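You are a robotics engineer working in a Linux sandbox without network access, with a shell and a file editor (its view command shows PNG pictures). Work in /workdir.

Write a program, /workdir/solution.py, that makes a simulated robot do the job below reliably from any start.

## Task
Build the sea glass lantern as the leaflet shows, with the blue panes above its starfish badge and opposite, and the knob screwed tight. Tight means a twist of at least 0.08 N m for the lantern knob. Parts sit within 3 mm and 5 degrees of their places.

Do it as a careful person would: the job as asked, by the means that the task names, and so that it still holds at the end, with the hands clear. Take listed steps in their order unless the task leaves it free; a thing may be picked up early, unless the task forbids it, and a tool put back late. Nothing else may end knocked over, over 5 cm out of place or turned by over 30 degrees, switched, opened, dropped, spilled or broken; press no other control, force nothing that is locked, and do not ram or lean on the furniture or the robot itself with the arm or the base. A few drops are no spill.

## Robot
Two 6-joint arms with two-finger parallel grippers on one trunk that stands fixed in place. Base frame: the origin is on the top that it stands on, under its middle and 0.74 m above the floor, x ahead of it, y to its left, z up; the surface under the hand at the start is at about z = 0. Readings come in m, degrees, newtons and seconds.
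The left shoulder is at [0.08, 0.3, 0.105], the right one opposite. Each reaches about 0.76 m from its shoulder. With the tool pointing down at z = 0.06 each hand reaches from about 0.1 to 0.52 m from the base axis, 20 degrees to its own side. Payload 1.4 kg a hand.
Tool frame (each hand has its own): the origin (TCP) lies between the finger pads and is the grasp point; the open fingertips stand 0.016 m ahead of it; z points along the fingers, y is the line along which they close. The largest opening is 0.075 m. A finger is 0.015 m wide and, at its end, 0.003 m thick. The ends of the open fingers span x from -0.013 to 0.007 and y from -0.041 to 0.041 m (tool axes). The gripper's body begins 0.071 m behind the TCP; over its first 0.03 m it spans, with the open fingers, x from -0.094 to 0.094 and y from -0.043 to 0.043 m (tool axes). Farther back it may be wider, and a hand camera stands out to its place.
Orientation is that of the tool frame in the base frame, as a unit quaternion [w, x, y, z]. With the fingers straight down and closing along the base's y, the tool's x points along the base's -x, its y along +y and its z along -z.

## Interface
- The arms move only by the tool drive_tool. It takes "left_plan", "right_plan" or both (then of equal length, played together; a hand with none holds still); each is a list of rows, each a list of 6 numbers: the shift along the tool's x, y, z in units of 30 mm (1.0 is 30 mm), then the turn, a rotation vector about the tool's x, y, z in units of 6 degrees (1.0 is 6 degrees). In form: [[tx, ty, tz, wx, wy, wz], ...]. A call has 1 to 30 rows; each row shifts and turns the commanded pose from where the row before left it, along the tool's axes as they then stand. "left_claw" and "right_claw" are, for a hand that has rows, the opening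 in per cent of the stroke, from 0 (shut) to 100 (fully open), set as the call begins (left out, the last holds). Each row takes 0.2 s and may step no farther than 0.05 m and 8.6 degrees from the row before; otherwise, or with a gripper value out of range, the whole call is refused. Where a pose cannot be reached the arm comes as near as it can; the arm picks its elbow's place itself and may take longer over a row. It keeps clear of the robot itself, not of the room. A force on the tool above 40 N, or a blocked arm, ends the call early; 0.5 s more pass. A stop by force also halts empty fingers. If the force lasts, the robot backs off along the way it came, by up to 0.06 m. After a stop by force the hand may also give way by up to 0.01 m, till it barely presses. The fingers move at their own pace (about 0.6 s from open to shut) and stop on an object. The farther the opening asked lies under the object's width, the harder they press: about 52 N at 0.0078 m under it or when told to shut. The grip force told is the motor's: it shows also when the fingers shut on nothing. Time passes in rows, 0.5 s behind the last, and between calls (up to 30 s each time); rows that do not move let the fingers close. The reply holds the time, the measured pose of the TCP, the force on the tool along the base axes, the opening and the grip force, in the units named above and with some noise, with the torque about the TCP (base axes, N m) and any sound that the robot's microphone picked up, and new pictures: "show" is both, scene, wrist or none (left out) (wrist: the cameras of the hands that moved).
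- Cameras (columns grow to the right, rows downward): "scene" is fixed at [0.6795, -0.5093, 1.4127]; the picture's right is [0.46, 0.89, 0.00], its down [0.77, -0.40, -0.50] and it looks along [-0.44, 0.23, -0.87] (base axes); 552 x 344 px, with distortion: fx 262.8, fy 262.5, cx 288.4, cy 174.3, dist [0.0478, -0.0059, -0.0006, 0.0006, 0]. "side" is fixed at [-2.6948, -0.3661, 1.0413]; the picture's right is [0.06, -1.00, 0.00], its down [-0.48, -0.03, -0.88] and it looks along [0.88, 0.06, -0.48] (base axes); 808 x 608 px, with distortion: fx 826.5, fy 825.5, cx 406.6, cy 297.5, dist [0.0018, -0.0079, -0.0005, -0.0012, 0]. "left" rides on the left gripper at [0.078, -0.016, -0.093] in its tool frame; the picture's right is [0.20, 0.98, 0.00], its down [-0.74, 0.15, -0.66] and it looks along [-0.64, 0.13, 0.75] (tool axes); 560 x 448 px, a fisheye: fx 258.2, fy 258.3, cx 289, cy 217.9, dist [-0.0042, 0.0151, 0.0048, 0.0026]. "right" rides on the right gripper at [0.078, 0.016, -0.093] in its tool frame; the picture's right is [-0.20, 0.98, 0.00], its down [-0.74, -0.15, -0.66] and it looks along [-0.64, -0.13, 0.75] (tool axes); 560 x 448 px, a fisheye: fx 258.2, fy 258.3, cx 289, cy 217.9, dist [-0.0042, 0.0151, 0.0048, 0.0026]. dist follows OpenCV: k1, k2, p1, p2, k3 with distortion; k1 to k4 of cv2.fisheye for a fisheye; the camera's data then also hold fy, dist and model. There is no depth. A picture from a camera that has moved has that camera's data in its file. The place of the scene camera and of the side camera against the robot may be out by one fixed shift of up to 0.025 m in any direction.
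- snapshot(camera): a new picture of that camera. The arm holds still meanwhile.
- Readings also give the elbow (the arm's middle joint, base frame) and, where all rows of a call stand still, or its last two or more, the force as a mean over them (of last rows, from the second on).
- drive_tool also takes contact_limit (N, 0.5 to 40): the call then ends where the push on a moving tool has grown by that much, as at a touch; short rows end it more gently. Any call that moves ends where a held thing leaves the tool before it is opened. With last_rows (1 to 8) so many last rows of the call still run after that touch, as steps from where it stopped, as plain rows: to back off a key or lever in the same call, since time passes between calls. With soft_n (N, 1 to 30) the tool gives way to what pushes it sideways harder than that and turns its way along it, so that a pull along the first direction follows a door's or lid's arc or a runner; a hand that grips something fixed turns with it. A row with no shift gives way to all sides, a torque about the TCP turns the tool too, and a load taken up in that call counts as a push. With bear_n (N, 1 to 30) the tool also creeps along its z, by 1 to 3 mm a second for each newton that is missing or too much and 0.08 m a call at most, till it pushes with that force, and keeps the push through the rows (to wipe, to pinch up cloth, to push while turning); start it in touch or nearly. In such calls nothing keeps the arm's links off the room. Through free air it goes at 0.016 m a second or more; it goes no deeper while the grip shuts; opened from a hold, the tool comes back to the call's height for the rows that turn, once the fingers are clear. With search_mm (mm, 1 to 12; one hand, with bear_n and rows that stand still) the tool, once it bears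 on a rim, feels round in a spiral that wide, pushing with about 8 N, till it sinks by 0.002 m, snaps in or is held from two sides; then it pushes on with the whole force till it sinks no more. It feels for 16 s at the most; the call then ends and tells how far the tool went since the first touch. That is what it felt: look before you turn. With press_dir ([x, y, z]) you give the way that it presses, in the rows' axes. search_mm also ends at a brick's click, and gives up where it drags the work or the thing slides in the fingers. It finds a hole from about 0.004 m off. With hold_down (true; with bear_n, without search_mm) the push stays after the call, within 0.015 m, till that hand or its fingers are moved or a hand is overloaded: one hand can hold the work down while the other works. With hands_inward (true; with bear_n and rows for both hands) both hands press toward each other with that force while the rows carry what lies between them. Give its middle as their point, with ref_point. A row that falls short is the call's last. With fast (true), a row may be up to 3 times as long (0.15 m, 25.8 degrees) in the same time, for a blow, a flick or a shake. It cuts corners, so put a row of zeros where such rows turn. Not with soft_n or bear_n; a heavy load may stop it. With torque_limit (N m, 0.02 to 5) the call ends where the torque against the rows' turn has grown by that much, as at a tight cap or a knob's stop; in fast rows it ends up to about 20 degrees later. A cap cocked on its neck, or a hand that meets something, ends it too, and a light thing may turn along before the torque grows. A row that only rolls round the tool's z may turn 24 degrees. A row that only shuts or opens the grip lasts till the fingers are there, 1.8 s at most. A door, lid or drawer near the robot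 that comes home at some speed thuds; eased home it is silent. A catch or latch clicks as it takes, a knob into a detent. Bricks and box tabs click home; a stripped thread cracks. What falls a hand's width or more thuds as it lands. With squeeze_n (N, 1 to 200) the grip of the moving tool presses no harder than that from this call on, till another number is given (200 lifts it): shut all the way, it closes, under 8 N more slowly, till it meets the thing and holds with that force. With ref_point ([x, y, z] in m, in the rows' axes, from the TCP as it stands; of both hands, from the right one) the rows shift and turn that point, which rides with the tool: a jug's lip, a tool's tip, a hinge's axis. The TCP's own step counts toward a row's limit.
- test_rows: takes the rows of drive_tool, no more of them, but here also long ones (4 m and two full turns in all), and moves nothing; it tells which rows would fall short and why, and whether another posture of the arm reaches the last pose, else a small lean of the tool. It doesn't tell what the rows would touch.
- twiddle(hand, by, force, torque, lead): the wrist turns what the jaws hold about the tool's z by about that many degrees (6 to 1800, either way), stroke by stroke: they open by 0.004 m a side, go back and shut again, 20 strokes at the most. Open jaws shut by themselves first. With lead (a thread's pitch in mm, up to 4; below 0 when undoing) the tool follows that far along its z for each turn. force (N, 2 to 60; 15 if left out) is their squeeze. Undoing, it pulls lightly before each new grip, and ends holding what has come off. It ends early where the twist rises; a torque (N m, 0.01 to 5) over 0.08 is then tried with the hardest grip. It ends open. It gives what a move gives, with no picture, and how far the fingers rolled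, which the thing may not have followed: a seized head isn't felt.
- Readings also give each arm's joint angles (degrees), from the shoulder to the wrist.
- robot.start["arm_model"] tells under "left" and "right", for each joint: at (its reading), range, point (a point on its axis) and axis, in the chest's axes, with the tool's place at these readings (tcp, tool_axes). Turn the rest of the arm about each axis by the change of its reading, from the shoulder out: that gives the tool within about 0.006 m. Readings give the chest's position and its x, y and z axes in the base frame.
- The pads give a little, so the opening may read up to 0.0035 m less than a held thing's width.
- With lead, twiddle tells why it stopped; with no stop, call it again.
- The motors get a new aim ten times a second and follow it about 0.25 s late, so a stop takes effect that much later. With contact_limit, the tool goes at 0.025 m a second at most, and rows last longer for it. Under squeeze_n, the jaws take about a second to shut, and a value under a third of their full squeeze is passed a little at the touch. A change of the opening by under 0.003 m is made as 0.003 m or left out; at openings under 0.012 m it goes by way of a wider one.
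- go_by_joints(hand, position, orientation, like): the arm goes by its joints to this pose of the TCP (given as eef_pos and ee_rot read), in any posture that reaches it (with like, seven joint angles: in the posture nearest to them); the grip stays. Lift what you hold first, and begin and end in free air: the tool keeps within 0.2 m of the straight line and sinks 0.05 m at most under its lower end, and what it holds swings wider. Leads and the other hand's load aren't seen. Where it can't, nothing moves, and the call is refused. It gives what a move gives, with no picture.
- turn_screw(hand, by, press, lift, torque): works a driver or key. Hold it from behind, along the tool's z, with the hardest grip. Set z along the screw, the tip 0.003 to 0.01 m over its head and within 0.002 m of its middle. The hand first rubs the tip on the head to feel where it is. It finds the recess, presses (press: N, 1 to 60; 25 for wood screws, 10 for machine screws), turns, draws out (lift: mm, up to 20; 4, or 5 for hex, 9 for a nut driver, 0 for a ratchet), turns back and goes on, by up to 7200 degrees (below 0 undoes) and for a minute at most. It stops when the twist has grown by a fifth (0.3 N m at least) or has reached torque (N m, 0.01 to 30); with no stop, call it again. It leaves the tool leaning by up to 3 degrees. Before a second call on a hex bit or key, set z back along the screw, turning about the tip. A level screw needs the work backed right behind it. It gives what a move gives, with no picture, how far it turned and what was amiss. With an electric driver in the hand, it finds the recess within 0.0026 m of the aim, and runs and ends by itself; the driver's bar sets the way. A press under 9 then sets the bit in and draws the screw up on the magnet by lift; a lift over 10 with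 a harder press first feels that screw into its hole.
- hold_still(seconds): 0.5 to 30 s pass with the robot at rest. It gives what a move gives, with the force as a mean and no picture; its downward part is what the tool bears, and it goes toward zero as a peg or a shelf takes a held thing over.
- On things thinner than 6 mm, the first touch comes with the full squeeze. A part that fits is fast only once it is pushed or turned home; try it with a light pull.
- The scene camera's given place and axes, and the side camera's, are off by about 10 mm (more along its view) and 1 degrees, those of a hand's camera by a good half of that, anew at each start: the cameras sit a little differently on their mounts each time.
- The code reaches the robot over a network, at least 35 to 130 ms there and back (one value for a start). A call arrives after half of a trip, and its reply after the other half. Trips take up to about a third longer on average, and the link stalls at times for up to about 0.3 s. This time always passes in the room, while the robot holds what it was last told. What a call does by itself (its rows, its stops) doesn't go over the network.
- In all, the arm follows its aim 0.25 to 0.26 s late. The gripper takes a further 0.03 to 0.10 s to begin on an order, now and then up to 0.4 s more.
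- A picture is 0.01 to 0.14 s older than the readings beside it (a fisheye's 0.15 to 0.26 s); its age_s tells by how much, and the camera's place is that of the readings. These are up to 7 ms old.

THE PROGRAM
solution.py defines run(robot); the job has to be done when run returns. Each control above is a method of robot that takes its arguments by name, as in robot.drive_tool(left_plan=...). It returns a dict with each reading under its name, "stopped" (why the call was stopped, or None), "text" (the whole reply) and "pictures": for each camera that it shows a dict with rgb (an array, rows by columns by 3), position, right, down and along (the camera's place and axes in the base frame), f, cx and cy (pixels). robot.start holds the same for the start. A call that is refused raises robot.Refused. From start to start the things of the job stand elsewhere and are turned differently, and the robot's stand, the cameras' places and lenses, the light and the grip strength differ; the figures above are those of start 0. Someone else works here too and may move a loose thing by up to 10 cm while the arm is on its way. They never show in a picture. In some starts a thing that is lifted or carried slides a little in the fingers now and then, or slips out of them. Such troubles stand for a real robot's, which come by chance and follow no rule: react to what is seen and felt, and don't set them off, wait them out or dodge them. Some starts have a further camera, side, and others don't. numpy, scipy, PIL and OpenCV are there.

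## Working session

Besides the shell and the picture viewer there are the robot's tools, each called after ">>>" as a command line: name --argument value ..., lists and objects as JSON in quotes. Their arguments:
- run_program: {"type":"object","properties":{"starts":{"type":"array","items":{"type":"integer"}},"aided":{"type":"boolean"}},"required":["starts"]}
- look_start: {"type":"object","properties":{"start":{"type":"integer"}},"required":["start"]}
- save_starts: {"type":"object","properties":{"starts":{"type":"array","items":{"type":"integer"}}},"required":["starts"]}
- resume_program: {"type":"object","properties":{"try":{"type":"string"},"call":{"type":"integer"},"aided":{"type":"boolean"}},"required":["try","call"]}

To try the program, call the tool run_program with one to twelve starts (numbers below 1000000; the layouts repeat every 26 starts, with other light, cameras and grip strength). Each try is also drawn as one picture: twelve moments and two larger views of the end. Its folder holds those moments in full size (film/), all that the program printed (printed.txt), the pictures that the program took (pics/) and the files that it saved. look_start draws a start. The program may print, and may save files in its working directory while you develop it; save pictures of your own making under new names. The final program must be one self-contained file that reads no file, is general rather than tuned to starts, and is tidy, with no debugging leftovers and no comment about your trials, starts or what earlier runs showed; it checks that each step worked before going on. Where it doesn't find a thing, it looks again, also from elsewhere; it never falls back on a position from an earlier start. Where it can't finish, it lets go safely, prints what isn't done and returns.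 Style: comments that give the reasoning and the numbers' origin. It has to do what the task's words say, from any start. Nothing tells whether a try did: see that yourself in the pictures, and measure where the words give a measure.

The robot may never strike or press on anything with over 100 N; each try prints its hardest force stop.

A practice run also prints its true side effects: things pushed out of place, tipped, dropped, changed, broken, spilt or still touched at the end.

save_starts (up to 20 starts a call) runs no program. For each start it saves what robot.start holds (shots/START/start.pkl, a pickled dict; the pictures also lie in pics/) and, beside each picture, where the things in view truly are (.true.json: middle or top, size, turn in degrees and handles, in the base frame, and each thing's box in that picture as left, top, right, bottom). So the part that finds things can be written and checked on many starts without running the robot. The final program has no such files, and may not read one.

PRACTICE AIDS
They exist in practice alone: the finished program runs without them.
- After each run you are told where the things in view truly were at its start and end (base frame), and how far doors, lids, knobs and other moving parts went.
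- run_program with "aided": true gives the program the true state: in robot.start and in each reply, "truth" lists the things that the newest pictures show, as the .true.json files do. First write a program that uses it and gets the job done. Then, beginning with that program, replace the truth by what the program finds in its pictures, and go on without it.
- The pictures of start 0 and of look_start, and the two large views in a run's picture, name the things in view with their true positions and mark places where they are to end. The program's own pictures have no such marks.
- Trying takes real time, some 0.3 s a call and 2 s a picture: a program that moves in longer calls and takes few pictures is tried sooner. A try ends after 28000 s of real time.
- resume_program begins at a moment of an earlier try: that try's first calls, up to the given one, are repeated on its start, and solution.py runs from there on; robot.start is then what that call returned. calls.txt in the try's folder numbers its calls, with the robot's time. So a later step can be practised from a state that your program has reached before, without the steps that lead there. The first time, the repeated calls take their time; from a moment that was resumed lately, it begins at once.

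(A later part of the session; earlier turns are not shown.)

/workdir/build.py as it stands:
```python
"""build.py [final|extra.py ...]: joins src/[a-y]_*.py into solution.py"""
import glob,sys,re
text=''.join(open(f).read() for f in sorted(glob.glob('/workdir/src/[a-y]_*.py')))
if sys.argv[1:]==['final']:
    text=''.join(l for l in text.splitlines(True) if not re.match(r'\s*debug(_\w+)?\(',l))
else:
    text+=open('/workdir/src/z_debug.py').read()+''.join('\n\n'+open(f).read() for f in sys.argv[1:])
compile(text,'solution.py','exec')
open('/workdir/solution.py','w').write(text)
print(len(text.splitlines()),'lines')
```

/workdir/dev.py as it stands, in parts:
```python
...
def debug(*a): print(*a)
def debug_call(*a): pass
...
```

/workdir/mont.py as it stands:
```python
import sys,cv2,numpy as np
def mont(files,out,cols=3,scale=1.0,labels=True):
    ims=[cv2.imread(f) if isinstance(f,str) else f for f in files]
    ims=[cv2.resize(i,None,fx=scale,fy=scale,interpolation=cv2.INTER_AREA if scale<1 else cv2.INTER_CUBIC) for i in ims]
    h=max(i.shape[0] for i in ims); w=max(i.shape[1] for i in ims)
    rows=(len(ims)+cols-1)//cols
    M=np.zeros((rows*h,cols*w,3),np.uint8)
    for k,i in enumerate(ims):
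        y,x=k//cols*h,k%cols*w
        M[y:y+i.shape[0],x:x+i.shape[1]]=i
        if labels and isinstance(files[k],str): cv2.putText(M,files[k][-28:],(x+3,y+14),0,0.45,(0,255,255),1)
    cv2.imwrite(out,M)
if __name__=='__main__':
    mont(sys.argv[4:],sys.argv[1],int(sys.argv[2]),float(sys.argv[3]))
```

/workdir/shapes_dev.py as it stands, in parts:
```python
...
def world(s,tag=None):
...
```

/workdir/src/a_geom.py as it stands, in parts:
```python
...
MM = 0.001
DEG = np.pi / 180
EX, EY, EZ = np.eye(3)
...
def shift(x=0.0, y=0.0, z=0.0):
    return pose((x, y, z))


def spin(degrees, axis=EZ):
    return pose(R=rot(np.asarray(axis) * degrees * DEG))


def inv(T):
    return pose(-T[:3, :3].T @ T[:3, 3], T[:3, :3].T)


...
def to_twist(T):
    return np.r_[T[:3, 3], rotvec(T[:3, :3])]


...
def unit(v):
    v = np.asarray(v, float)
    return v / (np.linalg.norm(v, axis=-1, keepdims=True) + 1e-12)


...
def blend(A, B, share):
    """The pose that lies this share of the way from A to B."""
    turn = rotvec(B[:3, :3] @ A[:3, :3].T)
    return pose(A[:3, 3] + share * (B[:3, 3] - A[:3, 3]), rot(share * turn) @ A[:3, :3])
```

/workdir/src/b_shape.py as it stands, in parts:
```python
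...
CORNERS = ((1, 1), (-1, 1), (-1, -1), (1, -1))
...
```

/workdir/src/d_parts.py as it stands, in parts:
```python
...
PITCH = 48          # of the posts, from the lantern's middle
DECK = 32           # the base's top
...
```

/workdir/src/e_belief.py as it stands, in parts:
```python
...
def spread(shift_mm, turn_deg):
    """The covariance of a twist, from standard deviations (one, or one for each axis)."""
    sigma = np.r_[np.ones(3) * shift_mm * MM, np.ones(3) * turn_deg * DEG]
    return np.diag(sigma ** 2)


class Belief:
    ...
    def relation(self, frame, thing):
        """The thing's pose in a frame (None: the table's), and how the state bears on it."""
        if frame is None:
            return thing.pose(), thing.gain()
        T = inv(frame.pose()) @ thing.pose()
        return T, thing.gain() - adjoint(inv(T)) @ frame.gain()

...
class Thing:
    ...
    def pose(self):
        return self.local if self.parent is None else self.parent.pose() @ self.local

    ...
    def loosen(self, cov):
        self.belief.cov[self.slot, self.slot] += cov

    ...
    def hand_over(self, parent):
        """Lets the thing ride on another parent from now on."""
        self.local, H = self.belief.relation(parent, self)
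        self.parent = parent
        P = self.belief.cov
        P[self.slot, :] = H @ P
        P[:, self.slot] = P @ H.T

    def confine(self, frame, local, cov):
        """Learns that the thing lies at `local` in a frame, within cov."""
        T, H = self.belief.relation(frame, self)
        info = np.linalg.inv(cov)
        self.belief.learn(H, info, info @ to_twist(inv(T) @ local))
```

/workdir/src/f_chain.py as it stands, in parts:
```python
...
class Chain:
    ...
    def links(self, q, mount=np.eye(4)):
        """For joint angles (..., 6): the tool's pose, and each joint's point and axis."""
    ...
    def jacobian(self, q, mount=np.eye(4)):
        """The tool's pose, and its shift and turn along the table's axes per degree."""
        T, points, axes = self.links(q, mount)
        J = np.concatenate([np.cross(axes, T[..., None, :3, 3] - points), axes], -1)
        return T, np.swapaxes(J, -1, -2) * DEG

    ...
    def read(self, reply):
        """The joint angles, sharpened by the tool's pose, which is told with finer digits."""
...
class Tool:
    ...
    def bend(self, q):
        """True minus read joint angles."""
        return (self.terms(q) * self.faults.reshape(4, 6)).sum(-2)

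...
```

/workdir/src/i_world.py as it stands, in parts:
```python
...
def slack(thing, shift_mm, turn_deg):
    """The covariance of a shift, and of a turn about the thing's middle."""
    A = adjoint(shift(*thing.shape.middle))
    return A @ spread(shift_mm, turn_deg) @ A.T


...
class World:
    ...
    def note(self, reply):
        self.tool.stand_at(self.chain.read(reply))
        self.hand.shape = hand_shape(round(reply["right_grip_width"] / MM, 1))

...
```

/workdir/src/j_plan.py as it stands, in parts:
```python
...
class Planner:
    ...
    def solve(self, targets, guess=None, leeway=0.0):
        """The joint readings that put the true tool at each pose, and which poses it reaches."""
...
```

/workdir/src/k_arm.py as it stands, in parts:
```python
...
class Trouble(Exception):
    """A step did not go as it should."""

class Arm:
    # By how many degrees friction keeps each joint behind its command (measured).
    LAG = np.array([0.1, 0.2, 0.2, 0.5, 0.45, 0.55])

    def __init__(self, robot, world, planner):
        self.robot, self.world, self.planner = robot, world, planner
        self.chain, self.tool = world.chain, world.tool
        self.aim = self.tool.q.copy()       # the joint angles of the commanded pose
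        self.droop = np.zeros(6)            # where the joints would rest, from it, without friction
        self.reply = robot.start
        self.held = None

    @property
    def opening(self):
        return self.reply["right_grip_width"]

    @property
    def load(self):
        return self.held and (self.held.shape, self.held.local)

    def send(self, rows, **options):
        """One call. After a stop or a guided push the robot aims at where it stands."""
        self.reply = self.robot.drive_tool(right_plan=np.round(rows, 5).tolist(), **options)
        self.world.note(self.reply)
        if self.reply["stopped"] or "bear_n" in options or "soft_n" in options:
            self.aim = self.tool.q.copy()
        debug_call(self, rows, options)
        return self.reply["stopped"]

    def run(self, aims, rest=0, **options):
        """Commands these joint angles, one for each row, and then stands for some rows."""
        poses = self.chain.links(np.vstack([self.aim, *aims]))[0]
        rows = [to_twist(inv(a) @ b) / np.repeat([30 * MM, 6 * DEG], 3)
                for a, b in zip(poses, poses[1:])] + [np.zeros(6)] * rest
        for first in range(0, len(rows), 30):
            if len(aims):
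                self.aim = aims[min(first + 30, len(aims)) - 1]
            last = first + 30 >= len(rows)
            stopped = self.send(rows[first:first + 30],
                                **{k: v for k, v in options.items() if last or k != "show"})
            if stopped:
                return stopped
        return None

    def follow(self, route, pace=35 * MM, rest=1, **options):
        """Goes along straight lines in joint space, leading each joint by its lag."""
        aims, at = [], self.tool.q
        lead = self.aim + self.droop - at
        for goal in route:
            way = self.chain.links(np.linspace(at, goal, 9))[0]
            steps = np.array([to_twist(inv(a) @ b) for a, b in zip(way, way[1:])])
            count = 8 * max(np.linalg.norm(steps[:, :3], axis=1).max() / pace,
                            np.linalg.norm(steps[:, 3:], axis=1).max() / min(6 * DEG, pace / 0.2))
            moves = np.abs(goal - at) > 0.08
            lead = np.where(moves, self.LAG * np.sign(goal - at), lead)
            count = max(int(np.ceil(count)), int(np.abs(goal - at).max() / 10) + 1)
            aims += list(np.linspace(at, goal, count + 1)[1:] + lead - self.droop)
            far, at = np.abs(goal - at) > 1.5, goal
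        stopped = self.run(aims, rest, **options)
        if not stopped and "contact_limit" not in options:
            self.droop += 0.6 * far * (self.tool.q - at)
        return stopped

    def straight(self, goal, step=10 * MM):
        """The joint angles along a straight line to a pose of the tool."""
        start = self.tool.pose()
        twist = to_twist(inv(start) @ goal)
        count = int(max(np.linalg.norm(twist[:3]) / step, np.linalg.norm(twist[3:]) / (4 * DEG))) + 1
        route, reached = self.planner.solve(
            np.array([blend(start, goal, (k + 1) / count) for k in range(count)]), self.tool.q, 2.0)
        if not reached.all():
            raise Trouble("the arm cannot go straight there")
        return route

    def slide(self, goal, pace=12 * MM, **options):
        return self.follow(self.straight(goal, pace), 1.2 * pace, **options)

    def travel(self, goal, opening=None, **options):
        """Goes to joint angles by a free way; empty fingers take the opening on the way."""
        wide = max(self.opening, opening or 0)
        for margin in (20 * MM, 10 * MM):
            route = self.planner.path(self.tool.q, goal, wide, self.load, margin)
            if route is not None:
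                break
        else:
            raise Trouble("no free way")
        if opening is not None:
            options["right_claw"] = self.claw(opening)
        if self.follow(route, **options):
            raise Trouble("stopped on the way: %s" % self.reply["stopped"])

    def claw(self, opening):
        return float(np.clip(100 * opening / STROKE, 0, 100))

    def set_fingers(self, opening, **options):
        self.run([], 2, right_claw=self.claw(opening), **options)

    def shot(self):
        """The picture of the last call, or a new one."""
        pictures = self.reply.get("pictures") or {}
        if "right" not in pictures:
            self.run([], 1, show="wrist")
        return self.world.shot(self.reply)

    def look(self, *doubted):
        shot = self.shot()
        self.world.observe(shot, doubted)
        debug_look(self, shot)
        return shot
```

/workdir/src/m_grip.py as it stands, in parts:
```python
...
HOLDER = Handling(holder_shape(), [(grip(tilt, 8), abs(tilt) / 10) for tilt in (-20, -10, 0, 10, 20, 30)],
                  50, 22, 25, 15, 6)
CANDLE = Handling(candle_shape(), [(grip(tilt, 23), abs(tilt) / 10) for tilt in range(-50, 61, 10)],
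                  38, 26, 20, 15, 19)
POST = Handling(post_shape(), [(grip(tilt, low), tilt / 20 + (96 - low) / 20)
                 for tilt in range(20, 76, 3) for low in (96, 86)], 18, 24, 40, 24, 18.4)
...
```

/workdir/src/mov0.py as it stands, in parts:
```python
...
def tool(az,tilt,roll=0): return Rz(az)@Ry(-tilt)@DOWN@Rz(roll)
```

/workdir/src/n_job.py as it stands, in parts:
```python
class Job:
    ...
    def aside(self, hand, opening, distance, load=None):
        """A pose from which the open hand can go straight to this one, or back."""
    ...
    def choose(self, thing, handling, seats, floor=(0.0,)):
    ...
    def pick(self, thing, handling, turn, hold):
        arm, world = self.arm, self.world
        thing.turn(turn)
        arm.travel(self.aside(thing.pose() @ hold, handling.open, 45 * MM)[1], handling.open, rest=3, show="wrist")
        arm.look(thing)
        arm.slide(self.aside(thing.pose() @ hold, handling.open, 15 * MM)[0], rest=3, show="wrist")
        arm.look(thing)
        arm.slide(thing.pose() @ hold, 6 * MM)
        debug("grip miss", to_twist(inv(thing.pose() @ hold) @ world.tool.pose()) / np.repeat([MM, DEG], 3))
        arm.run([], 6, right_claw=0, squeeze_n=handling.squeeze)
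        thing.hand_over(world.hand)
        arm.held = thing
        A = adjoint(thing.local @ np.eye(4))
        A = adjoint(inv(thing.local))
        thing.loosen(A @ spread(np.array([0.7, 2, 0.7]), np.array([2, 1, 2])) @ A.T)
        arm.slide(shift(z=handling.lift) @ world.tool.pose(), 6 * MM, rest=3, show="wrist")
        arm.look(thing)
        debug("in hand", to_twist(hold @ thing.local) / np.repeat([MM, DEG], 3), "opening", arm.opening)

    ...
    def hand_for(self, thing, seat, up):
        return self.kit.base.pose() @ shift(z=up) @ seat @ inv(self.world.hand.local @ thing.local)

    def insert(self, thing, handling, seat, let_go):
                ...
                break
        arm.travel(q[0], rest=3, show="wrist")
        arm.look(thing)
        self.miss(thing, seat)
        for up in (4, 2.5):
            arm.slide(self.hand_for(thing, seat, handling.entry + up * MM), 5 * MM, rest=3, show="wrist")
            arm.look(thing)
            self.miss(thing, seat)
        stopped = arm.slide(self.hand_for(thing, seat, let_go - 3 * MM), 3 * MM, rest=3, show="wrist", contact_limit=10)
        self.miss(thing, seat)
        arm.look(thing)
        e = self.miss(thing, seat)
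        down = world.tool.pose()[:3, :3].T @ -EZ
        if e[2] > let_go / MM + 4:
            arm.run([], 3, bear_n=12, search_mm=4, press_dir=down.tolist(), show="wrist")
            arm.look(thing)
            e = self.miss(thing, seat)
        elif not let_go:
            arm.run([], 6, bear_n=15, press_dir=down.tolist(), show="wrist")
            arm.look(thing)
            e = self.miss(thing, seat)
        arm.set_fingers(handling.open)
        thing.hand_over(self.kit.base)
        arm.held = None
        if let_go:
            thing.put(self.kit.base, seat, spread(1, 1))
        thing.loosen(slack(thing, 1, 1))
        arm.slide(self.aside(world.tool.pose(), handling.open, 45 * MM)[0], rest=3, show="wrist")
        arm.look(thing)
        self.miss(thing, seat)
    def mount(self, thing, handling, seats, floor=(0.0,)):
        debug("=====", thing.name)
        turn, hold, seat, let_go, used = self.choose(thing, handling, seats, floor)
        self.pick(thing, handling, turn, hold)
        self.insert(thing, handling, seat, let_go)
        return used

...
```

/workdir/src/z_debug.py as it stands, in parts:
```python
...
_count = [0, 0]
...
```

```bash
cd /workdir && python - <<'E'
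import re
p='src/k_arm.py';s=open(p).read()
a=s.index('class Arm:');b=s.index('    def travel(')
new='''class Arm:
    """The joints are springs with dry friction. Rows go on from the pose last commanded, so that
    pose is kept track of, and each joint's command is led by what friction and weight take off."""
    STIFFNESS = np.array([80, 80, 80, 10, 10, 10]) * DEG        # N m per degree (measured)

    def __init__(self, robot, world, planner):
        self.robot, self.world, self.planner = robot, world, planner
        self.chain, self.tool = world.chain, world.tool
        self.aim = self.tool.q.copy()       # the joint angles of the commanded pose
        self.lead = np.zeros(6)             # the part of them that is meant for friction
        self.lag = np.array([0.12, 0.25, 0.25, 0.65, 0.6, 0.6])     # degrees that friction takes
        self.droop = np.zeros(6)            # and that weight adds; both are learnt on the way
        self.reply = robot.start
        self.held = None

    @property
    def opening(self):
        return self.reply["right_grip_width"]

    @property
    def load(self):
        return self.held and (self.held.shape, self.held.local)

    def take(self, reply):
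        self.reply = reply
        self.world.note(reply)

    def send(self, rows, **options):
        self.take(self.robot.drive_tool(right_plan=np.round(rows, 5).tolist(), **options))
        debug_call(self, rows, options)
        stopped = self.reply["stopped"]
        if stopped:
            self.rest_here()
        return stopped

    def rest_here(self):
        """After a stop the commanded pose is not known; an absolute order sets it anew."""
        self.aim, self.lead = self.tool.q.copy(), np.zeros(6)
        try:
            self.take(self.robot.go_by_joints(
                hand="right", position=list(self.reply["right_eef_pos"]),
                orientation=list(self.reply["right_ee_rot"]),
                like=list(self.reply["right_joint angles"])))
            debug_call(self, [], {"sync": 1})
        except self.robot.Refused:
            pass

    def run(self, aims, rest=0, **options):
        """Commands these joint angles, one for each row, and then stands for some rows."""
        poses = self.chain.links(np.vstack([self.aim, *aims]))[0]
        rows = [to_twist(inv(a) @ b) / np.repeat([30 * MM, 6 * DEG], 3)
                for a, b in zip(poses, poses[1:])] + [np.zeros(6)] * rest
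        for first in range(0, len(rows), 30):
            if len(aims):
                self.aim = aims[min(first + 30, len(aims)) - 1]
            last = first + 30 >= len(rows)
            stopped = self.send(rows[first:first + 30],
                                **{k: v for k, v in options.items() if last or k != "show"})
            if stopped:
                return stopped
        return None

    def follow(self, route, pace=35 * MM, rest=1, touching=False, **options):
        """Goes along straight lines in joint space, by this much for each row."""
        aims, at, real = [], self.aim - self.lead + self.droop, self.tool.q
        for goal in route:
            way = self.chain.links(np.linspace(at, goal, 9))[0]
            steps = np.array([to_twist(inv(a) @ b) for a, b in zip(way, way[1:])])
            count = 8 * max(np.linalg.norm(steps[:, :3], axis=1).max() / pace,
                            np.linalg.norm(steps[:, 3:], axis=1).max() / min(5.5 * DEG, pace / 0.2))
            count = max(int(np.ceil(count)), int(np.abs(goal - at).max() / 10) + 1)
            move = goal - real
            self.lead = np.where(np.abs(move) > 0.1, self.lag * np.sign(move),
                                 self.lead.clip(-0.6 * self.lag, 0.6 * self.lag))
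            aims += list(np.linspace(at, goal, count + 1)[1:] + self.lead - self.droop)
            at = real = goal
        stopped = self.run(aims, rest, **options)
        if not stopped and not touching:
            miss = (np.abs(move) > 0.5) * (self.tool.q - at).clip(-0.5, 0.5)
            debug_trail(self, move, pace)
            self.droop += 0.4 * miss
            self.lag = (self.lag - 0.1 * miss * np.sign(move)).clip(0.05, 1)
        return stopped

    def straight(self, goals, step=10 * MM):
        """The joint angles along straight lines through poses of the tool."""
        start, poses = self.tool.pose(), []
        for goal in np.reshape(goals, (-1, 4, 4)):
            twist = to_twist(inv(start) @ goal)
            count = int(max(np.linalg.norm(twist[:3]) / step, np.linalg.norm(twist[3:]) / (4 * DEG)))
            poses += [blend(start, goal, (k + 1) / (count + 1)) for k in range(count + 1)]
            start = goal
        route, reached = self.planner.solve(np.array(poses), self.tool.q, 2.0)
        if not reached.all():
            raise Trouble("the arm cannot go straight there")
        return route

    def slide(self, goals, pace=12 * MM, **options):
        return self.follow(self.straight(goals, pace), 1.2 * pace, **options)

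    def strain(self, q, force, point, torque=(0, 0, 0)):
        """By how many degrees the joints give way under a push of the tool at a point."""
        T, J = self.chain.jacobian(q + self.tool.bend(q), self.tool.mount)
        wrench = np.r_[force, np.cross(point - T[:3, 3], force) + torque]
        return J.T @ wrench / DEG / self.STIFFNESS

    def press(self, goal, force, point, torque=(0, 0, 0), pace=4 * MM, **options):
        """Pushes with a force, so that the tool stands at the goal while it does."""
        q = self.straight(goal, np.inf)[-1]
        return self.follow([q + self.strain(q, force, point, torque)], pace, touching=True, **options)

    def felt(self, point):
        """The force that the tool exerts, if it touches at this point alone."""
        A = np.transpose([self.strain(self.tool.q, axis, point) for axis in np.eye(3)])
        return np.linalg.lstsq(A / self.lag[:, None],
                               (self.aim + self.droop - self.tool.q) / self.lag, rcond=None)[0]

'''
s=s[:a]+new+s[b:]
open(p,'w').write(s)
p='src/z_debug.py';s=open(p).read()
s+='''

def debug_trail(arm, move, pace):
    print(_count[0], pace, *move.round(2), *(arm.tool.q - arm.aim).round(3), *arm.tool.q.round(1), *(arm.lead - arm.droop).round(3), file=open("trail.txt", "a"))


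def debug_save(job, name):
    import pickle
    class P(pickle.Pickler):
        def persistent_id(self, o):
            if o is job.arm.robot:
                return "robot"
            if isinstance(o, type) and globals().get(o.__name__) is o and o.__module__ == __name__:
                return o.__name__
        def reducer_override(self, o):
            if not isinstance(o, type) and type(o).__module__ == __name__ and not isinstance(o, Exception):
                return object.__new__, (type(o),), o.__dict__
            return NotImplemented
    P(open("ck_%s.pkl" % name, "wb")).dump((job, _count))
    debug("CHECKPOINT", name, "call", _count[0])


def debug_load(robot, path):
    import pickle
    class U(pickle.Unpickler):
        def persistent_load(self, k):
            return robot if k == "robot" else globals()[k]
    job, _count[:] = U(open(path, "rb")).load()
    debug("RESUMED", path, "dq", job.world.chain.read(robot.start) - job.world.tool.q)
    return job
'''
open(p,'w').write(s)
E
cat >> dev.py <<'E'
def debug_trail(*a): pass
def debug_save(*a): pass
E
cat > exp/x2.py <<'E'
def run(robot):
    j = Job(robot); arm, world, kit = j.arm, j.world, j.kit
    debug_save(j, "survey")
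    POST.squeeze = 200
    foot = world.chain.points[0]
    far = lambda T: -np.linalg.norm(T[:2, 3] - foot[:2])
    j.mount(kit.holder, HOLDER, [shift(z=DECK * MM)])
    j.mount(kit.candle, CANDLE, [shift(*kit.holder.local[:2, 3], (DECK + 3) * MM)])
    debug_save(j, "candle")
    sockets = sorted((shift(x * PITCH * MM, y * PITCH * MM, 13.6 * MM) for x, y in CORNERS), key=lambda seat: far(kit.base.pose() @ seat))
    rs = np.random.default_rng(int(robot.start["right_eef_pos"][0] * 1e4))
    for n, (post, socket) in enumerate(zip(sorted(kit.posts, key=lambda post: far(post.pose())), sockets)):
        turn, hold, seat, let_go, used = j.choose(post, POST, [socket])
        j.pick(post, POST, turn, hold)
        arm.travel(j.planner.solve(j.hand_for(post, seat, 0.045)[None])[0][0], rest=3, show="wrist")
        arm.look(post); j.miss(post, seat)
        S = kit.base.pose() @ seat
        give = world.chain.jacobian(arm.tool.q)
        d = arm.strain(arm.tool.q, EZ, S[:3, 3] + 0.02 * EZ)
        tw = give[1] @ d
        slide = S[:3, :3].T @ (tw[:3] + np.cross(tw[3:], S[:3, 3] + 0.02 * EZ - give[0][:3, 3]))
        c = np.array([1, np.sign(slide[1]), 0])
        def P(deg, off, dip, err):
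            return seat @ shift(*(9 + off) * MM * c[:2] + err, (18.4 - dip) * MM) @ spin(deg, unit(np.cross(EZ, c))) @ shift(*-9 * MM * c)
        def state(tag):
            T = world.belief.relation(kit.base, post)[0]
            e = to_twist(inv(seat) @ T) / np.repeat([MM, DEG], 3)
            debug("ST", tag, e.round(1), "F", (S[:3, :3].T @ arm.felt(post.pose()[:3, 3])).round(1))
            return e
        errs = [c[:2] * MM * e for e in ((2, 2), (-2, -2), (2, -2), (-2, 2))] + [np.zeros(2)] * 4
        for k, err in enumerate(errs):
            debug("TRIAL", n, "c", c, "err", err / MM)
            arm.slide(j.hand_for(post, P(7, -3, -8, err), 0), 5 * MM, rest=3, show="wrist")
            arm.look(post); state("hover")
            arm.slide(j.hand_for(post, P(7, -3, -3, err), 0), 3 * MM); state("low")
            for step in ((7, -3, 3), (7, 5, 3.5), (3, 2, 6), (0, 0, 10)):
                arm.slide(j.hand_for(post, P(*step, err), 0), 2 * MM, touching=True); e = state(step)
            good = e[2] < 13
            if good:
                arm.slide(j.hand_for(post, seat, -0.002), 2.5 * MM, touching=True, rest=3, show="wrist"); e = state("down")
                arm.look(post); e = state("seen")
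                if k >= 4:
                    break
            arm.slide(j.hand_for(post, seat, 0.030), 4 * MM, touching=True); state("out")
        for f in (4, 8, 12, 0):
            arm.press(world.tool.pose(), -f * EZ, post.pose()[:3, 3]); state("press %d" % f)
        arm.set_fingers(POST.open)
        post.hand_over(kit.base); arm.held = None
        post.loosen(slack(post, 1, 1))
        post.confine(kit.base, seat, spread(np.array([.2, .2, 3]), 0.6))
        arm.slide(j.aside(world.tool.pose(), POST.open, 45 * MM)[0], rest=3, show="wrist")
        arm.look(); j.miss(post, seat)
        debug_save(j, "post%d" % n)
E
python - <<'E'
p='/workdir/src/n_job.py';s=open(p).read()
a=s.index('        stopped = arm.slide(self.hand_for(thing, seat, let_go - 3');b=s.index('        arm.set_fingers(handling.open)')
s=s[:a]+'''        arm.slide(self.hand_for(thing, seat, let_go - 2 * MM), 3 * MM, rest=3, show="wrist", touching=True)
        arm.look(thing)
        self.miss(thing, seat)
'''+s[b:]
s=s.replace("6 * MM, rest=3, show=\"wrist\")\n        arm.look(thing)\n        debug(\"in hand\"","6 * MM, rest=3, show=\"wrist\", touching=True)\n        arm.look(thing)\n        debug(\"in hand\"")
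open(p,'w').write(s)
E
python build.py exp/x2.py
```

```text
1971 lines
```

>>> run_program --starts '[1,2]'

```text
start 1: the program ran to its end; ended at 631 s after 265 calls; force stops 2, the hardest at 43 N; side effects: none; picture: runs/010_start1/film.png
truly, at the start (base frame, m): lantern post middle [0.587, -0.454, 0.069], turned -45.0 degrees; lantern post middle [0.626, -0.414, 0.069], turned -45.0 degrees; lantern post middle [0.666, -0.375, 0.069], turned -45.0 degrees; lantern post middle [0.706, -0.335, 0.069], turned -45.0 degrees; blue mosaic pane middle [0.255, 0.122, 0.055], turned -44.0 degrees; green mosaic pane middle [0.138, 0.001, 0.055], turned -44.0 degrees; green mosaic pane middle [0.216, 0.081, 0.055], turned -44.0 degrees; blue mosaic pane middle [0.177, 0.041, 0.055], turned -44.0 degrees; brass candle holder middle [0.213, -0.059, 0.019], turned -44.0 degrees; battery candle middle [0.265, -0.11, 0.037], turned -44.0 degrees; lantern top frame middle [0.322, 0.002, 0.013], turned -44.0 degrees; lantern roof middle [0.576, -0.265, 0.039], turned -45.0 degrees; lantern knob middle [0.5, -0.325, 0.024], turned -1.0 degrees; lantern base middle [0.398, -0.175, 0.019], turned -45.0 degrees; lantern post board middle [0.578, -0.327, 0.012], turned -45.0 degrees; lantern pane board middle [0.249, 0.01, 0.011], turned -44.0 degrees
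truly, at the end (base frame, m): lantern post middle [0.331, -0.175, 0.075], turned 46.0 degrees; lantern post middle [0.4, -0.242, 0.075], turned 46.0 degrees; lantern post middle [0.46, -0.088, 0.009], turned 136.0 degrees; lantern post middle [0.549, -0.135, 0.009], turned 93.0 degrees; blue mosaic pane middle [0.255, 0.122, 0.055], turned -44.0 degrees; green mosaic pane middle [0.138, 0.001, 0.055], turned -44.0 degrees; green mosaic pane middle [0.216, 0.081, 0.055], turned -44.0 degrees; blue mosaic pane middle [0.177, 0.041, 0.055], turned -44.0 degrees; brass candle holder middle [0.399, -0.175, 0.043], turned 14.0 degrees; battery candle middle [0.398, -0.174, 0.065], turned -127.0 degrees; lantern top frame middle [0.322, 0.002, 0.013], turned -44.0 degrees; lantern roof middle [0.576, -0.265, 0.039], turned -45.0 degrees; lantern knob middle [0.5, -0.325, 0.024], turned -1.0 degrees; lantern base middle [0.399, -0.174, 0.019], turned -44.0 degrees; lantern pane board middle [0.249, 0.01, 0.011], turned -44.0 degrees; lantern leaflet middle [0.555, 0.06, 0.133], turned -45.0 degrees

start 2: the program crashed; ended at 210 s after 77 calls; force stops 0; side effects: none; picture: runs/010_start2/film.png
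truly, at the start (base frame, m): lantern post middle [0.587, -0.454, 0.069], turned -45.0 degrees; lantern post middle [0.626, -0.414, 0.069], turned -45.0 degrees; lantern post middle [0.666, -0.375, 0.069], turned -45.0 degrees; lantern post middle [0.706, -0.335, 0.069], turned -45.0 degrees; blue mosaic pane middle [0.253, 0.117, 0.055], turned -45.0 degrees; green mosaic pane middle [0.134, -0.001, 0.055], turned -45.0 degrees; green mosaic pane middle [0.214, 0.078, 0.055], turned -45.0 degrees; blue mosaic pane middle [0.174, 0.038, 0.055], turned -45.0 degrees; battery candle middle [0.229, -0.136, 0.037], turned 149.0 degrees; lantern top frame middle [0.319, -0.004, 0.013], turned -45.0 degrees; lantern roof middle [0.576, -0.265, 0.039], turned -45.0 degrees; lantern knob middle [0.449, -0.337, 0.024], turned -103.0 degrees; lantern base middle [0.398, -0.175, 0.019], turned -45.0 degrees; lantern post board middle [0.578, -0.327, 0.012], turned -45.0 degrees; lantern pane board middle [0.246, 0.006, 0.011], turned -45.0 degrees; lantern leaflet middle [0.636, -0.037, 0.133], turned -48.0 degrees
truly, at the end (base frame, m): lantern post middle [0.587, -0.454, 0.069], turned -45.0 degrees; lantern post middle [0.627, -0.414, 0.069], turned -45.0 degrees; lantern post middle [0.666, -0.375, 0.069], turned -45.0 degrees; lantern post middle [0.467, -0.174, 0.075], turned 45.0 degrees; blue mosaic pane middle [0.253, 0.117, 0.055], turned -45.0 degrees; green mosaic pane middle [0.134, -0.001, 0.055], turned -45.0 degrees; green mosaic pane middle [0.214, 0.078, 0.055], turned -45.0 degrees; blue mosaic pane middle [0.174, 0.038, 0.055], turned -45.0 degrees; brass candle holder middle [0.399, -0.176, 0.043], turned 19.0 degrees; battery candle middle [0.399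, -0.176, 0.065], turned -122.0 degrees; lantern top frame middle [0.319, -0.004, 0.013], turned -45.0 degrees; lantern roof middle [0.576, -0.265, 0.039], turned -45.0 degrees; lantern knob middle [0.449, -0.337, 0.024], turned -103.0 degrees; lantern base middle [0.398, -0.175, 0.019], turned -45.0 degrees; lantern leaflet middle [0.636, -0.037, 0.133], turned -48.0 degrees; lantern post board middle [0.578, -0.327, 0.012], turned -45.0 degrees
Traceback (most recent call last):
  File "solution.py", line 1969, in run
    arm.slide(j.aside(world.tool.pose(), POST.open, 45 * MM)[0], rest=3, show="wrist")
              ~~~~~~~^^^^^^^^^^^^^^^^^^^^^^^^^^^^^^^^^^^^^^^
  File "solution.py", line 1745, in aside
    raise Trouble("no way to the grip")
<run_path>.Trouble: no way to the grip
```

```bash
cd /workdir && grep -E "^(ST|TRIAL|choose|CHECK|in hand|=====)|stop|miss" runs/010_start2/log.txt | cut -c1-150; echo; grep -E "^(ST|TRIAL|choose|CHECK|in hand)|stop" runs/010_start1/log.txt | grep -v -E "^ST (hover|out|\(3)" | cut -c1-130 | head -120
```

```text
CHECKPOINT survey call 7
===== candle holder
choose candle holder cost 1.8 tilt -10 let go 0.0 pickable 6
grip miss [-0.85  0.89  0.98 -0.27 -0.19  0.22]
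in hand [ 0.3  -0.19  1.36 -0.16 -0.48 -0.25] opening 0.0485
   miss [ 2.4 -0.5 26.2  0.4 -0.4  0.2] sd [0.2 0.2 0.3 0.4 0.3 9.3]
   miss [-0.4 -0.8 10.3  0.1 -0.2 -0.1] sd [0.2 0.2 0.2 0.3 0.2 9.3]
   miss [-0.7 -0.1  5.3 -0.  -0.1 -0.2] sd [0.2 0.2 0.2 0.3 0.2 9.3]
   miss [ 0.  -1.1  1.7 -0.2 -0.  -0.3] sd [0.2 0.1 0.2 0.2 0.2 9.3]
   miss [-0.3 -0.4  1.5 -1.   0.5 -0.3] sd [0.3 0.3 0.5 0.6 0.5 9.4]
===== candle
choose candle cost 1.6 tilt -10 let go 0.0 pickable 10
grip miss [ 0.85  0.69 -0.43 -0.04 -0.32 -0.13]
in hand [ 1.52 -0.5   1.02 -0.38  0.32 -0.13] opening 0.037
   miss [ 3.9  0.3 40.2 -0.  -0.1  0.3] sd [0.3 0.2 0.4 0.3 0.3 7.5]
   miss [-0.3 -0.9 24.7 -0.6  0.1 -0.1] sd [0.2 0.2 0.3 0.3 0.2 7.5]
   miss [-0.   0.4 22.6 -0.2  0.1 -0. ] sd [0.2 0.2 0.3 0.2 0.2 7.5]
   miss [-0.8 -0.   0.  -0.3 -0.1  0.1] sd [0.2 0.2 0.3 0.2 0.2 7.5]
   miss [-1.   0.2 -0.2 -0.3  0.3  0.3] sd [0.6 0.4 0.7 0.6 0.7 7.6]
CHECKPOINT candle call 29
choose post cost 3.8 tilt 71 let go 0.0 pickable 5
grip miss [-0.5  -2.27 -0.1   0.21 -0.04 -0.17]
in hand [-2.11  0.8  -2.35  0.4   0.45 -0.12] opening 0.0173
   miss [-2.  -1.9 44.4 -0.3 -0.1 -0.6] sd [1.3 0.4 0.5 0.2 0.8 0.6]
TRIAL 0 c [ 1. -1.  0.] err [ 2. -2.]
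ST hover [-0.7  0.1 27.5  4.6  4.8  0.3] F [-0.   0.3  0.3]
ST low [-1.3  1.5 23.8  5.2  5.   0. ] F [ 0.8 -0.4 -1.5]
ST (7, -3, 3) [-1.5  1.4 17.9  5.   4.8 -0. ] F [ 1.2 -0.5 -1.1]
ST (7, 5, 3.5) [ 6.1 -1.4 17.6  6.6  4.8 -0. ] F [ 1.7 -0.7 -1.3]
ST (3, 2, 6) [ 5.8 -2.2 16.9  3.1  1.6  0.4] F [ 0.9 -0.3 -2.1]
ST (0, 0, 10) [ 5.  -1.5 12.  -0.  -0.8  0.6] F [ 0.  -0.4 -0.7]
ST down [ 5.3 -1.5  5.6 -0.  -1.5  0.4] F [ 1.4 -0.5 -2.5]
ST seen [ 5.9 -0.3  7.4 -0.2 -1.7  0.8] F [ 1.4 -0.5 -2.5]
ST out [-0.3 -1.3 29.1 -0.2  0.  -0.1] F [-0.9  0.1  0.9]
TRIAL 0 c [ 1. -1.  0.] err [-2.  2.]
ST hover [-6.9  3.4 27.4  4.7  5.  -0.4] F [-0.   0.4  0.5]
ST low [-5.6  3.4 22.2  4.9  5.1 -0.2] F [ 0.5  0.3 -0.5]
ST (7, -3, 3) [-5.3  1.9 17.9  4.9  4.8 -0.2] F [ 1.6  0.3 -1.6]
ST (7, 5, 3.5) [ 4.   0.1 17.8  5.9  4.8  0.3] F [ 0.6 -0.3 -0.7]
ST (3, 2, 6) [ 2.3 -0.5 14.8  2.1  1.6  0.3] F [-0.1 -0.3 -0.3]
ST (0, 0, 10) [ 2.4 -0.5 13.3 -0.7 -0.9  0.2] F [-1.  -0.2 -0.2]
ST out [ 0.2 -1.8 30.8 -0.4 -0.1 -0.1] F [-0.9  0.1  0.7]
TRIAL 0 c [ 1. -1.  0.] err [2. 2.]
ST hover [-1.5  6.  26.9  5.   5.  -0.2] F [-0.4  0.3  0.6]
ST low [-1.6  4.2 22.8  4.7  5.3  0.1] F [ 1.  -0.1 -1. ]
ST (7, -3, 3) [ 0.2  3.9 17.9  4.8  4.9 -0.1] F [ 0.4  0.2 -0.6]
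ST (7, 5, 3.5) [ 6.3  1.9 18.   6.   5.1  0.1] F [ 1.5 -0.5 -1.3]
ST (3, 2, 6) [ 4.5 -0.6 14.2  2.2  2.   0.1] F [ 1.1 -0.2 -1. ]
ST (0, 0, 10) [ 4.5 -0.9 13.1 -0.6 -0.9  0.2] F [ 1.6 -0.1 -1.5]
ST out [ 1.  -0.8 31.  -0.1  0.1 -0.1] F [-1.1  0.2  0.6]
TRIAL 0 c [ 1. -1.  0.] err [-2. -2.]
ST hover [-10.5   0.8  29.3   4.7   7.6  -0.1] F [-0.2  0.1  0.1]
ST low [-6.5 -0.3 22.4  5.3  5.3 -0.1] F [ 1.1  0.3 -0.5]
ST (7, -3, 3) [-4.3  1.7 18.3  5.1  4.8  0.2] F [ 1. -0. -1.]
ST (7, 5, 3.5) [ 4.5  0.1 17.2  6.7  4.7  0.7] F [ 1.  -0.6 -0.8]
ST (3, 2, 6) [ 2.9 -1.2 15.4  2.7  1.6  0.5] F [ 0.3 -0.7 -0.6]
ST (0, 0, 10) [ 2.9 -1.8 14.9 -0.2 -1.4  0.6] F [ 1.2 -0.7 -1.6]
ST out [-0.7 -1.7 30.   0.  -0.1  0.1] F [ 1.6  0.1 -0.7]
TRIAL 0 c [ 1. -1.  0.] err [0. 0.]
ST hover [-4.4 -0.  27.8  5.   6.  -0.4] F [ 0.2  0.4 -0.2]
ST low [-3.2  2.1 22.5  5.2  5.1 -0.1] F [0.6 0.5 0. ]
ST (7, -3, 3) [-1.7  3.2 17.5  5.   4.4  0.1] F [ 0.8  0.1 -0.6]
ST (7, 5, 3.5) [ 2.   0.4 15.7  6.2  5.1  0.3] F [ 2.2 -0.2 -1.7]
ST (3, 2, 6) [ 1.3 -1.1 13.1  2.7  1.9  0.2] F [ 2.2 -0.4 -1.1]
ST (0, 0, 10) [ 1.6 -0.6 10.1 -0.1 -0.7  0.4] F [ 1.3 -0.3 -0.6]
ST down [ 6.7  0.1  6.4 -0.2 -2.1  0.6] F [ 1.8 -0.8 -2.4]
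ST seen [ 0.8 -0.1  7.9 -0.6  1.   0.2] F [ 1.8 -0.8 -2.4]
ST press 4 [-0.5  0.   2.6 -0.1  0.8 -0.1] F [ 0.7  0.3 -3.9]
ST press 8 [-2.4  2.9 -8.2  0.6  0.8  0.1] F [-1.4  0.5 -5.6]
ST press 12 [ -0.5   5.7 -15.1   1.1  -0.7   0.2] F [-1.   0.2 -9.9]
ST press 0 [ 8.5  1.9 -1.4 -0.1 -3.5  0.6] F [ 0.8 -0.4 -2.6]

CHECKPOINT survey call 7
choose candle holder cost 1.8 tilt -10 let go 0.0 pickable 6
in hand [ 0.38  0.04  2.36  0.21 -0.45 -0.05] opening 0.0483
choose candle cost 0.6 tilt 0 let go 0.0 pickable 10
in hand [ 0.37 -0.81  0.33 -0.63 -0.41  0.13] opening 0.0367
CHECKPOINT candle call 29
choose post cost 3.7 tilt 68 let go 0.0 pickable 6
in hand [-2.12 -0.98 -3.26 -0.51  0.76 -0.48] opening 0.017
TRIAL 0 c [ 1. -1.  0.] err [ 2. -2.]
ST low [-0.6  2.1 21.6  5.2  4.9 -0.1] F [-0.2 -0.2  0.1]
ST (7, -3, 3) [-0.3  1.8 18.3  4.9  4.8  0.1] F [ 0.4 -0.6 -1. ]
ST (7, 5, 3.5) [ 7.  -1.1 17.9  5.7  4.8  0.8] F [ 0.9 -1.  -1.3]
ST (0, 0, 10) [ 6.3 -1.5 13.1  0.2 -0.9  0.6] F [-0.6  0.1  0.2]
TRIAL 0 c [ 1. -1.  0.] err [-2.  2.]
ST low [-5.4  5.3 22.6  5.1  5.1 -0.2] F [ 0.1 -0.1 -0.2]
ST (7, -3, 3) [-4.   4.4 18.9  4.9  4.6  0. ] F [ 0.5 -0.  -0.7]
ST (7, 5, 3.5) [ 4.4 -1.  18.1  5.4  4.4  0.4] F [ 0.7 -0.1 -0.4]
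ST (0, 0, 10) [ 4.8 -0.5 15.3 -0.5 -1.7  0.5] F [-1.2  0.5  0.5]
TRIAL 0 c [ 1. -1.  0.] err [2. 2.]
ST low [-1.4  4.5 23.6  4.9  4.9 -0.1] F [ 1.1 -0.  -1. ]
ST (7, -3, 3) [-0.6  4.8 18.4  4.8  4.8  0.1] F [ 0.8 -0.1 -0.9]
ST (7, 5, 3.5) [ 7.3 -1.3 17.9  5.2  4.8  0.4] F [ 1.  -0.2 -0.8]
ST (0, 0, 10) [ 6.9 -0.4 13.1 -0.6 -1.2  0.2] F [-0.4  0.4  0.2]
TRIAL 0 c [ 1. -1.  0.] err [-2. -2.]
ST low [-4.9  0.6 24.2  4.9  4.9  0.1] F [ 0.5 -0.2 -0.6]
ST (7, -3, 3) [-4.3  1.1 18.6  4.9  4.7  0. ] F [ 0.6 -0.4 -1.1]
ST (7, 5, 3.5) [ 4.1 -2.5 18.7  6.2  4.5 -0.1] F [ 1.1 -0.6 -1.2]
ST (0, 0, 10) [ 4.6 -1.5 17.5  0.2 -1.9  1. ] F [ 0.4  0.4 -0.5]
TRIAL 0 c [ 1. -1.  0.] err [0. 0.]
ST low [-4.6  1.2 22.8  4.9  5.1 -0.3] F [ 1.   0.5 -0.5]
ST (7, -3, 3) [-1.6 -0.5 18.3  4.5  4.5 -0.2] F [ 0.4  0.5 -0.2]
ST (7, 5, 3.5) [ 4.3 -0.9 17.1  6.   4.8  0.1] F [ 1.2 -0.1 -1. ]
ST (0, 0, 10) [ 7.  -0.7 15.1 -0.3 -1.7  0.7] F [-0.9  0.5  0.6]
TRIAL 0 c [ 1. -1.  0.] err [0. 0.]
ST low [-3.4  1.6 23.4  4.8  5.  -0.1] F [ 0.5  0.2 -0.4]
ST (7, -3, 3) [-2.4  0.7 18.7  4.7  4.9 -0.1] F [ 0.2  0.3 -0.3]
ST (7, 5, 3.5) [ 6.2 -5.3 19.4  4.9  4.6 -0.1] F [ 1.1 -0.3 -1.2]
ST (0, 0, 10) [ 8.5 -4.5 18.3 -0.8 -2.2  0.1] F [-0.6  0.7 -0. ]
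TRIAL 0 c [ 1. -1.  0.] err [0. 0.]
ST low [-2.7  1.8 24.3  4.9  4.8 -0.3] F [ 0.6  0.  -0.7]
ST (7, -3, 3) [-2.5  0.6 19.3  4.8  4.7 -0.3] F [ 0.8  0.3 -0.8]
ST (7, 5, 3.5) [ 6.  -2.8 19.2  5.8  4.5 -0. ] F [ 1.2 -0.1 -0.9]
ST (0, 0, 10) [ 7.  -1.1 16.  -0.2 -1.8  0.8] F [-0.7  0.7  0.5]
TRIAL 0 c [ 1. -1.  0.] err [0. 0.]
ST low [-2.2  0.9 24.4  4.5  4.7 -0.2] F [ 0.6 -0.  -0.8]
ST (7, -3, 3) [-2.   1.2 18.7  4.5  4.6 -0.2] F [ 0.9 -0.2 -1.1]
ST (7, 5, 3.5) [ 6.9 -7.2 19.6  4.7  4.4 -0.3] F [ 1.  -0.  -0.9]
ST (0, 0, 10) [ 7.2 -5.8 18.4 -0.8 -2.1 -0.2] F [ 0.4  0.8 -0.6]
ST press 4 [-7.9  0.4 16.7  1.2  1.5 -0.3] F [-0.1  0.8 -1.8]
ST press 8 [-3.9  1.7  9.4  1.1  0.5  0.9] F [-2.1  0.9 -3.6]
ST press 12 [ 3.8  2.9  1.1  0.6 -1.1  2.6] F [-4.2  1.1 -5.2]
ST press 0 [14.   0.  14.5 -0.8 -3.9  3.6] F [ 0.4 -0.2 -1.8]
CHECKPOINT post0 call 97
choose post cost 3.0 tilt 56 let go 0.0 pickable 3
in hand [ 0.22 -0.2  -1.85 -0.07 -0.81 -0.17] opening 0.0172
TRIAL 1 c [ 1. -1.  0.] err [ 2. -2.]
ST low [-0.9 -0.6 24.5  5.2  5.  -0.3] F [ 0.3  0.3 -0.5]
ST (7, -3, 3) [ 0.9  0.7 18.7  5.4  4.6 -0.4] F [ 0.2  0.1 -0.6]
ST (7, 5, 3.5) [ 4.1 -2.2 15.3  6.1  5.4 -0.2] F [ 1.  -0.6 -0.7]
ST (0, 0, 10) [ 4.  -0.1  9.   0.4 -0.3  0.3] F [-0.5 -0.1  0.5]
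ST down [ 5.  -0.1  3.4  0.2 -1.3  0. ] F [ 0.8 -0.1 -1.3]
ST seen [ 5.7 -0.5  4.2  0.2 -1.4  0.1] F [ 0.8 -0.1 -1.3]
TRIAL 1 c [ 1. -1.  0.] err [-2.  2.]
ST low [-5.   4.9 23.4  5.   5.  -0.2] F [ 0.4  0.  -0.7]
ST (7, -3, 3) [-2.   4.8 18.9  5.1  4.4 -0.2] F [ 0.1  0.  -0.5]
ST (7, 5, 3.5) [ 4.8 -0.9 17.4  5.5  4.4 -0. ] F [ 0.7 -0.3 -0.6]
ST (0, 0, 10) [ 5.5  0.5 14.  -0.2 -1.5 -0.1] F [-0.7  0.1  0.1]
TRIAL 1 c [ 1. -1.  0.] err [2. 2.]
ST low [-2.2  5.8 21.6  5.2  5.4 -0. ] F [-0.2  0.   0.5]
ST (7, -3, 3) [-0.5  5.9 19.6  5.3  4.9 -0. ] F [ 0.5  0.  -0.9]
ST (7, 5, 3.5) [ 6.7  1.1 18.6  5.9  4.7  0.2] F [ 1.5 -0.4 -1.6]
ST (0, 0, 10) [ 9.4  0.5 12.4 -0.2 -1.6  0.2] F [-0.7  0.3  0.6]
ST down [11.7 -1.6  9.2 -0.1 -2.7  0. ] F [ 0.2  0.1 -1.5]
ST seen [ 1.1 -0.5 10.6  0.   3.  -0.2] F [ 0.2  0.1 -1.5]
TRIAL 1 c [ 1. -1.  0.] err [-2. -2.]
ST low [-5.   0.  22.2  5.1  5.  -0.1] F [-0.   0.2 -0. ]
ST (7, -3, 3) [-2.6 -0.5 19.   4.9  4.3  0.1] F [ 0.9  0.3 -1. ]
ST (7, 5, 3.5) [ 4.3 -2.4 18.8  5.8  4.6  0.5] F [ 0.9 -0.6 -1.1]
ST (0, 0, 10) [ 5.9 -0.2 16.4  0.5 -2.1  0.5] F [ 0.9 -0.1 -1.4]
TRIAL 1 c [ 1. -1.  0.] err [0. 0.]
ST low [-1.9  3.  23.7  5.2  4.9 -0.1] F [ 0.4  0.  -0.6]
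ST (7, -3, 3) [-0.9  2.9 18.7  5.2  4.6 -0.2] F [ 0.2  0.  -0.5]
ST (7, 5, 3.5) [ 7.1 -2.1 17.8  5.6  4.4  0.3] F [ 0.6 -0.4 -0.5]
ST (0, 0, 10) [ 6.8 -0.  13.8  0.3 -1.5  0.1] F [-0.3  0.1 -0.1]
TRIAL 1 c [ 1. -1.  0.] err [0. 0.]
ST low [-2.2  3.5 23.7  5.   4.8  0.1] F [ 0.4 -0.2 -0.5]
ST (7, -3, 3) [-0.6  3.6 18.7  5.   4.4  0.1] F [ 0.2 -0.2 -0.6]
ST (7, 5, 3.5) [ 7.3 -1.7 17.1  5.4  4.4  0.5] F [ 0.1 -0.7 -0.1]
ST (0, 0, 10) [ 8.7 -0.3 14.4 -0.2 -1.8  0.3] F [-1.6 -0.2  0.8]
TRIAL 1 c [ 1. -1.  0.] err [0. 0.]
ST low [-1.6  4.3 21.7  5.1  4.8  0.1] F [-0.5 -0.3  0.5]
ST (7, -3, 3) [-0.1  4.4 18.2  5.2  4.4  0. ] F [-0.1 -0.3 -0.2]
ST (7, 5, 3.5) [ 5.8 -1.7 17.3  5.7  4.7  0.3] F [ 0.  -0.3 -0.5]
ST (0, 0, 10) [ 8.8 -0.3 14.  -0.1 -1.9  0.3] F [-1.4 -0.   0.8]
TRIAL 1 c [ 1. -1.  0.] err [0. 0.]
ST low [-1.   3.5 23.1  4.9  4.5  0.1] F [ 0.1 -0.3 -0.2]
ST (7, -3, 3) [-0.7  3.7 18.4  5.1  4.5  0.1] F [ 0.2 -0.3 -0.5]
ST (7, 5, 3.5) [ 6.4 -1.8 17.7  5.5  4.5  0.5] F [ 0.8 -0.5 -0.9]
ST (0, 0, 10) [ 8.9 -0.1 15.1 -0.  -1.9  0.4] F [-1.  -0.1  0.4]
ST press 4 [-7.   1.7 17.5  0.6  1.6 -0.2] F [-1.2  0.1 -2. ]
ST press 8 [-1.5  2.3  8.5  0.5  1.   0.3] F [-5.8  0.4 -2. ]
ST press 12 [10.8  1.9 -0.   0.  -1.   1.2] F [-9.2  0.5 -2.8]
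ST press 0 [24.1  0.3 12.7 -0.6 -4.2  1.7] F [-0.7 -0.1 -1.4]
CHECKPOINT post1 call 167
choose post cost 2.6 tilt 47 let go 0.0 pickable 20
in hand [-1.45 -2.02 -2.55 -0.82  0.06 -0.08] opening 0.0172
TRIAL 2 c [ 1. -1.  0.] err [ 2. -2.]
ST low [-0.3  0.9 21.5  4.9  4.8  0.1] F [ 0.5 -0.1 -0.3]
ST (7, -3, 3) [ 0.5  1.  18.8  4.7  4.6  0.2] F [ 0.7 -0.2 -1.6]
ST (7, 5, 3.5) [ 6.6 -1.6 18.   5.7  4.9  0.3] F [ 0.8 -0.6 -1.3]
ST (0, 0, 10) [ 6.5 -3.7 11.1 -0.7 -1.   0.3] F [-0.  -0.1 -0.3]
ST down [12.4 -2.1  7.2 -0.6 -2.7  0.5] F [ 0.2 -0.2 -2. ]
ST seen [-0.3 -0.3  9.1  0.4  3.7 -0.4] F [ 0.1 -0.2 -2. ]
TRIAL 2 c [ 1. -1.  0.] err [-2.  2.]
ST low [-5.   6.  22.7  5.   5.1  0.2] F [ 0.4 -0.5 -0.6]
ST (7, -3, 3) [-2.   5.4 18.9  4.9  4.4  0.3] F [ 0.2 -0.4 -1.3]
ST (7, 5, 3.5) [ 4.4  3.2 18.1  6.2  4.4  0.2] F [ 0.8 -0.6 -1.4]
ST (0, 0, 10) [11.1  3.  17.9 -0.5 -2.9  1. ] F [-0.7 -0.9 -1.6]
TRIAL 2 c [ 1. -1.  0.] err [2. 2.]
ST low [-0.5  5.6 22.5  5.   5.1 -0.1] F [-0.3 -0.   0.7]
```

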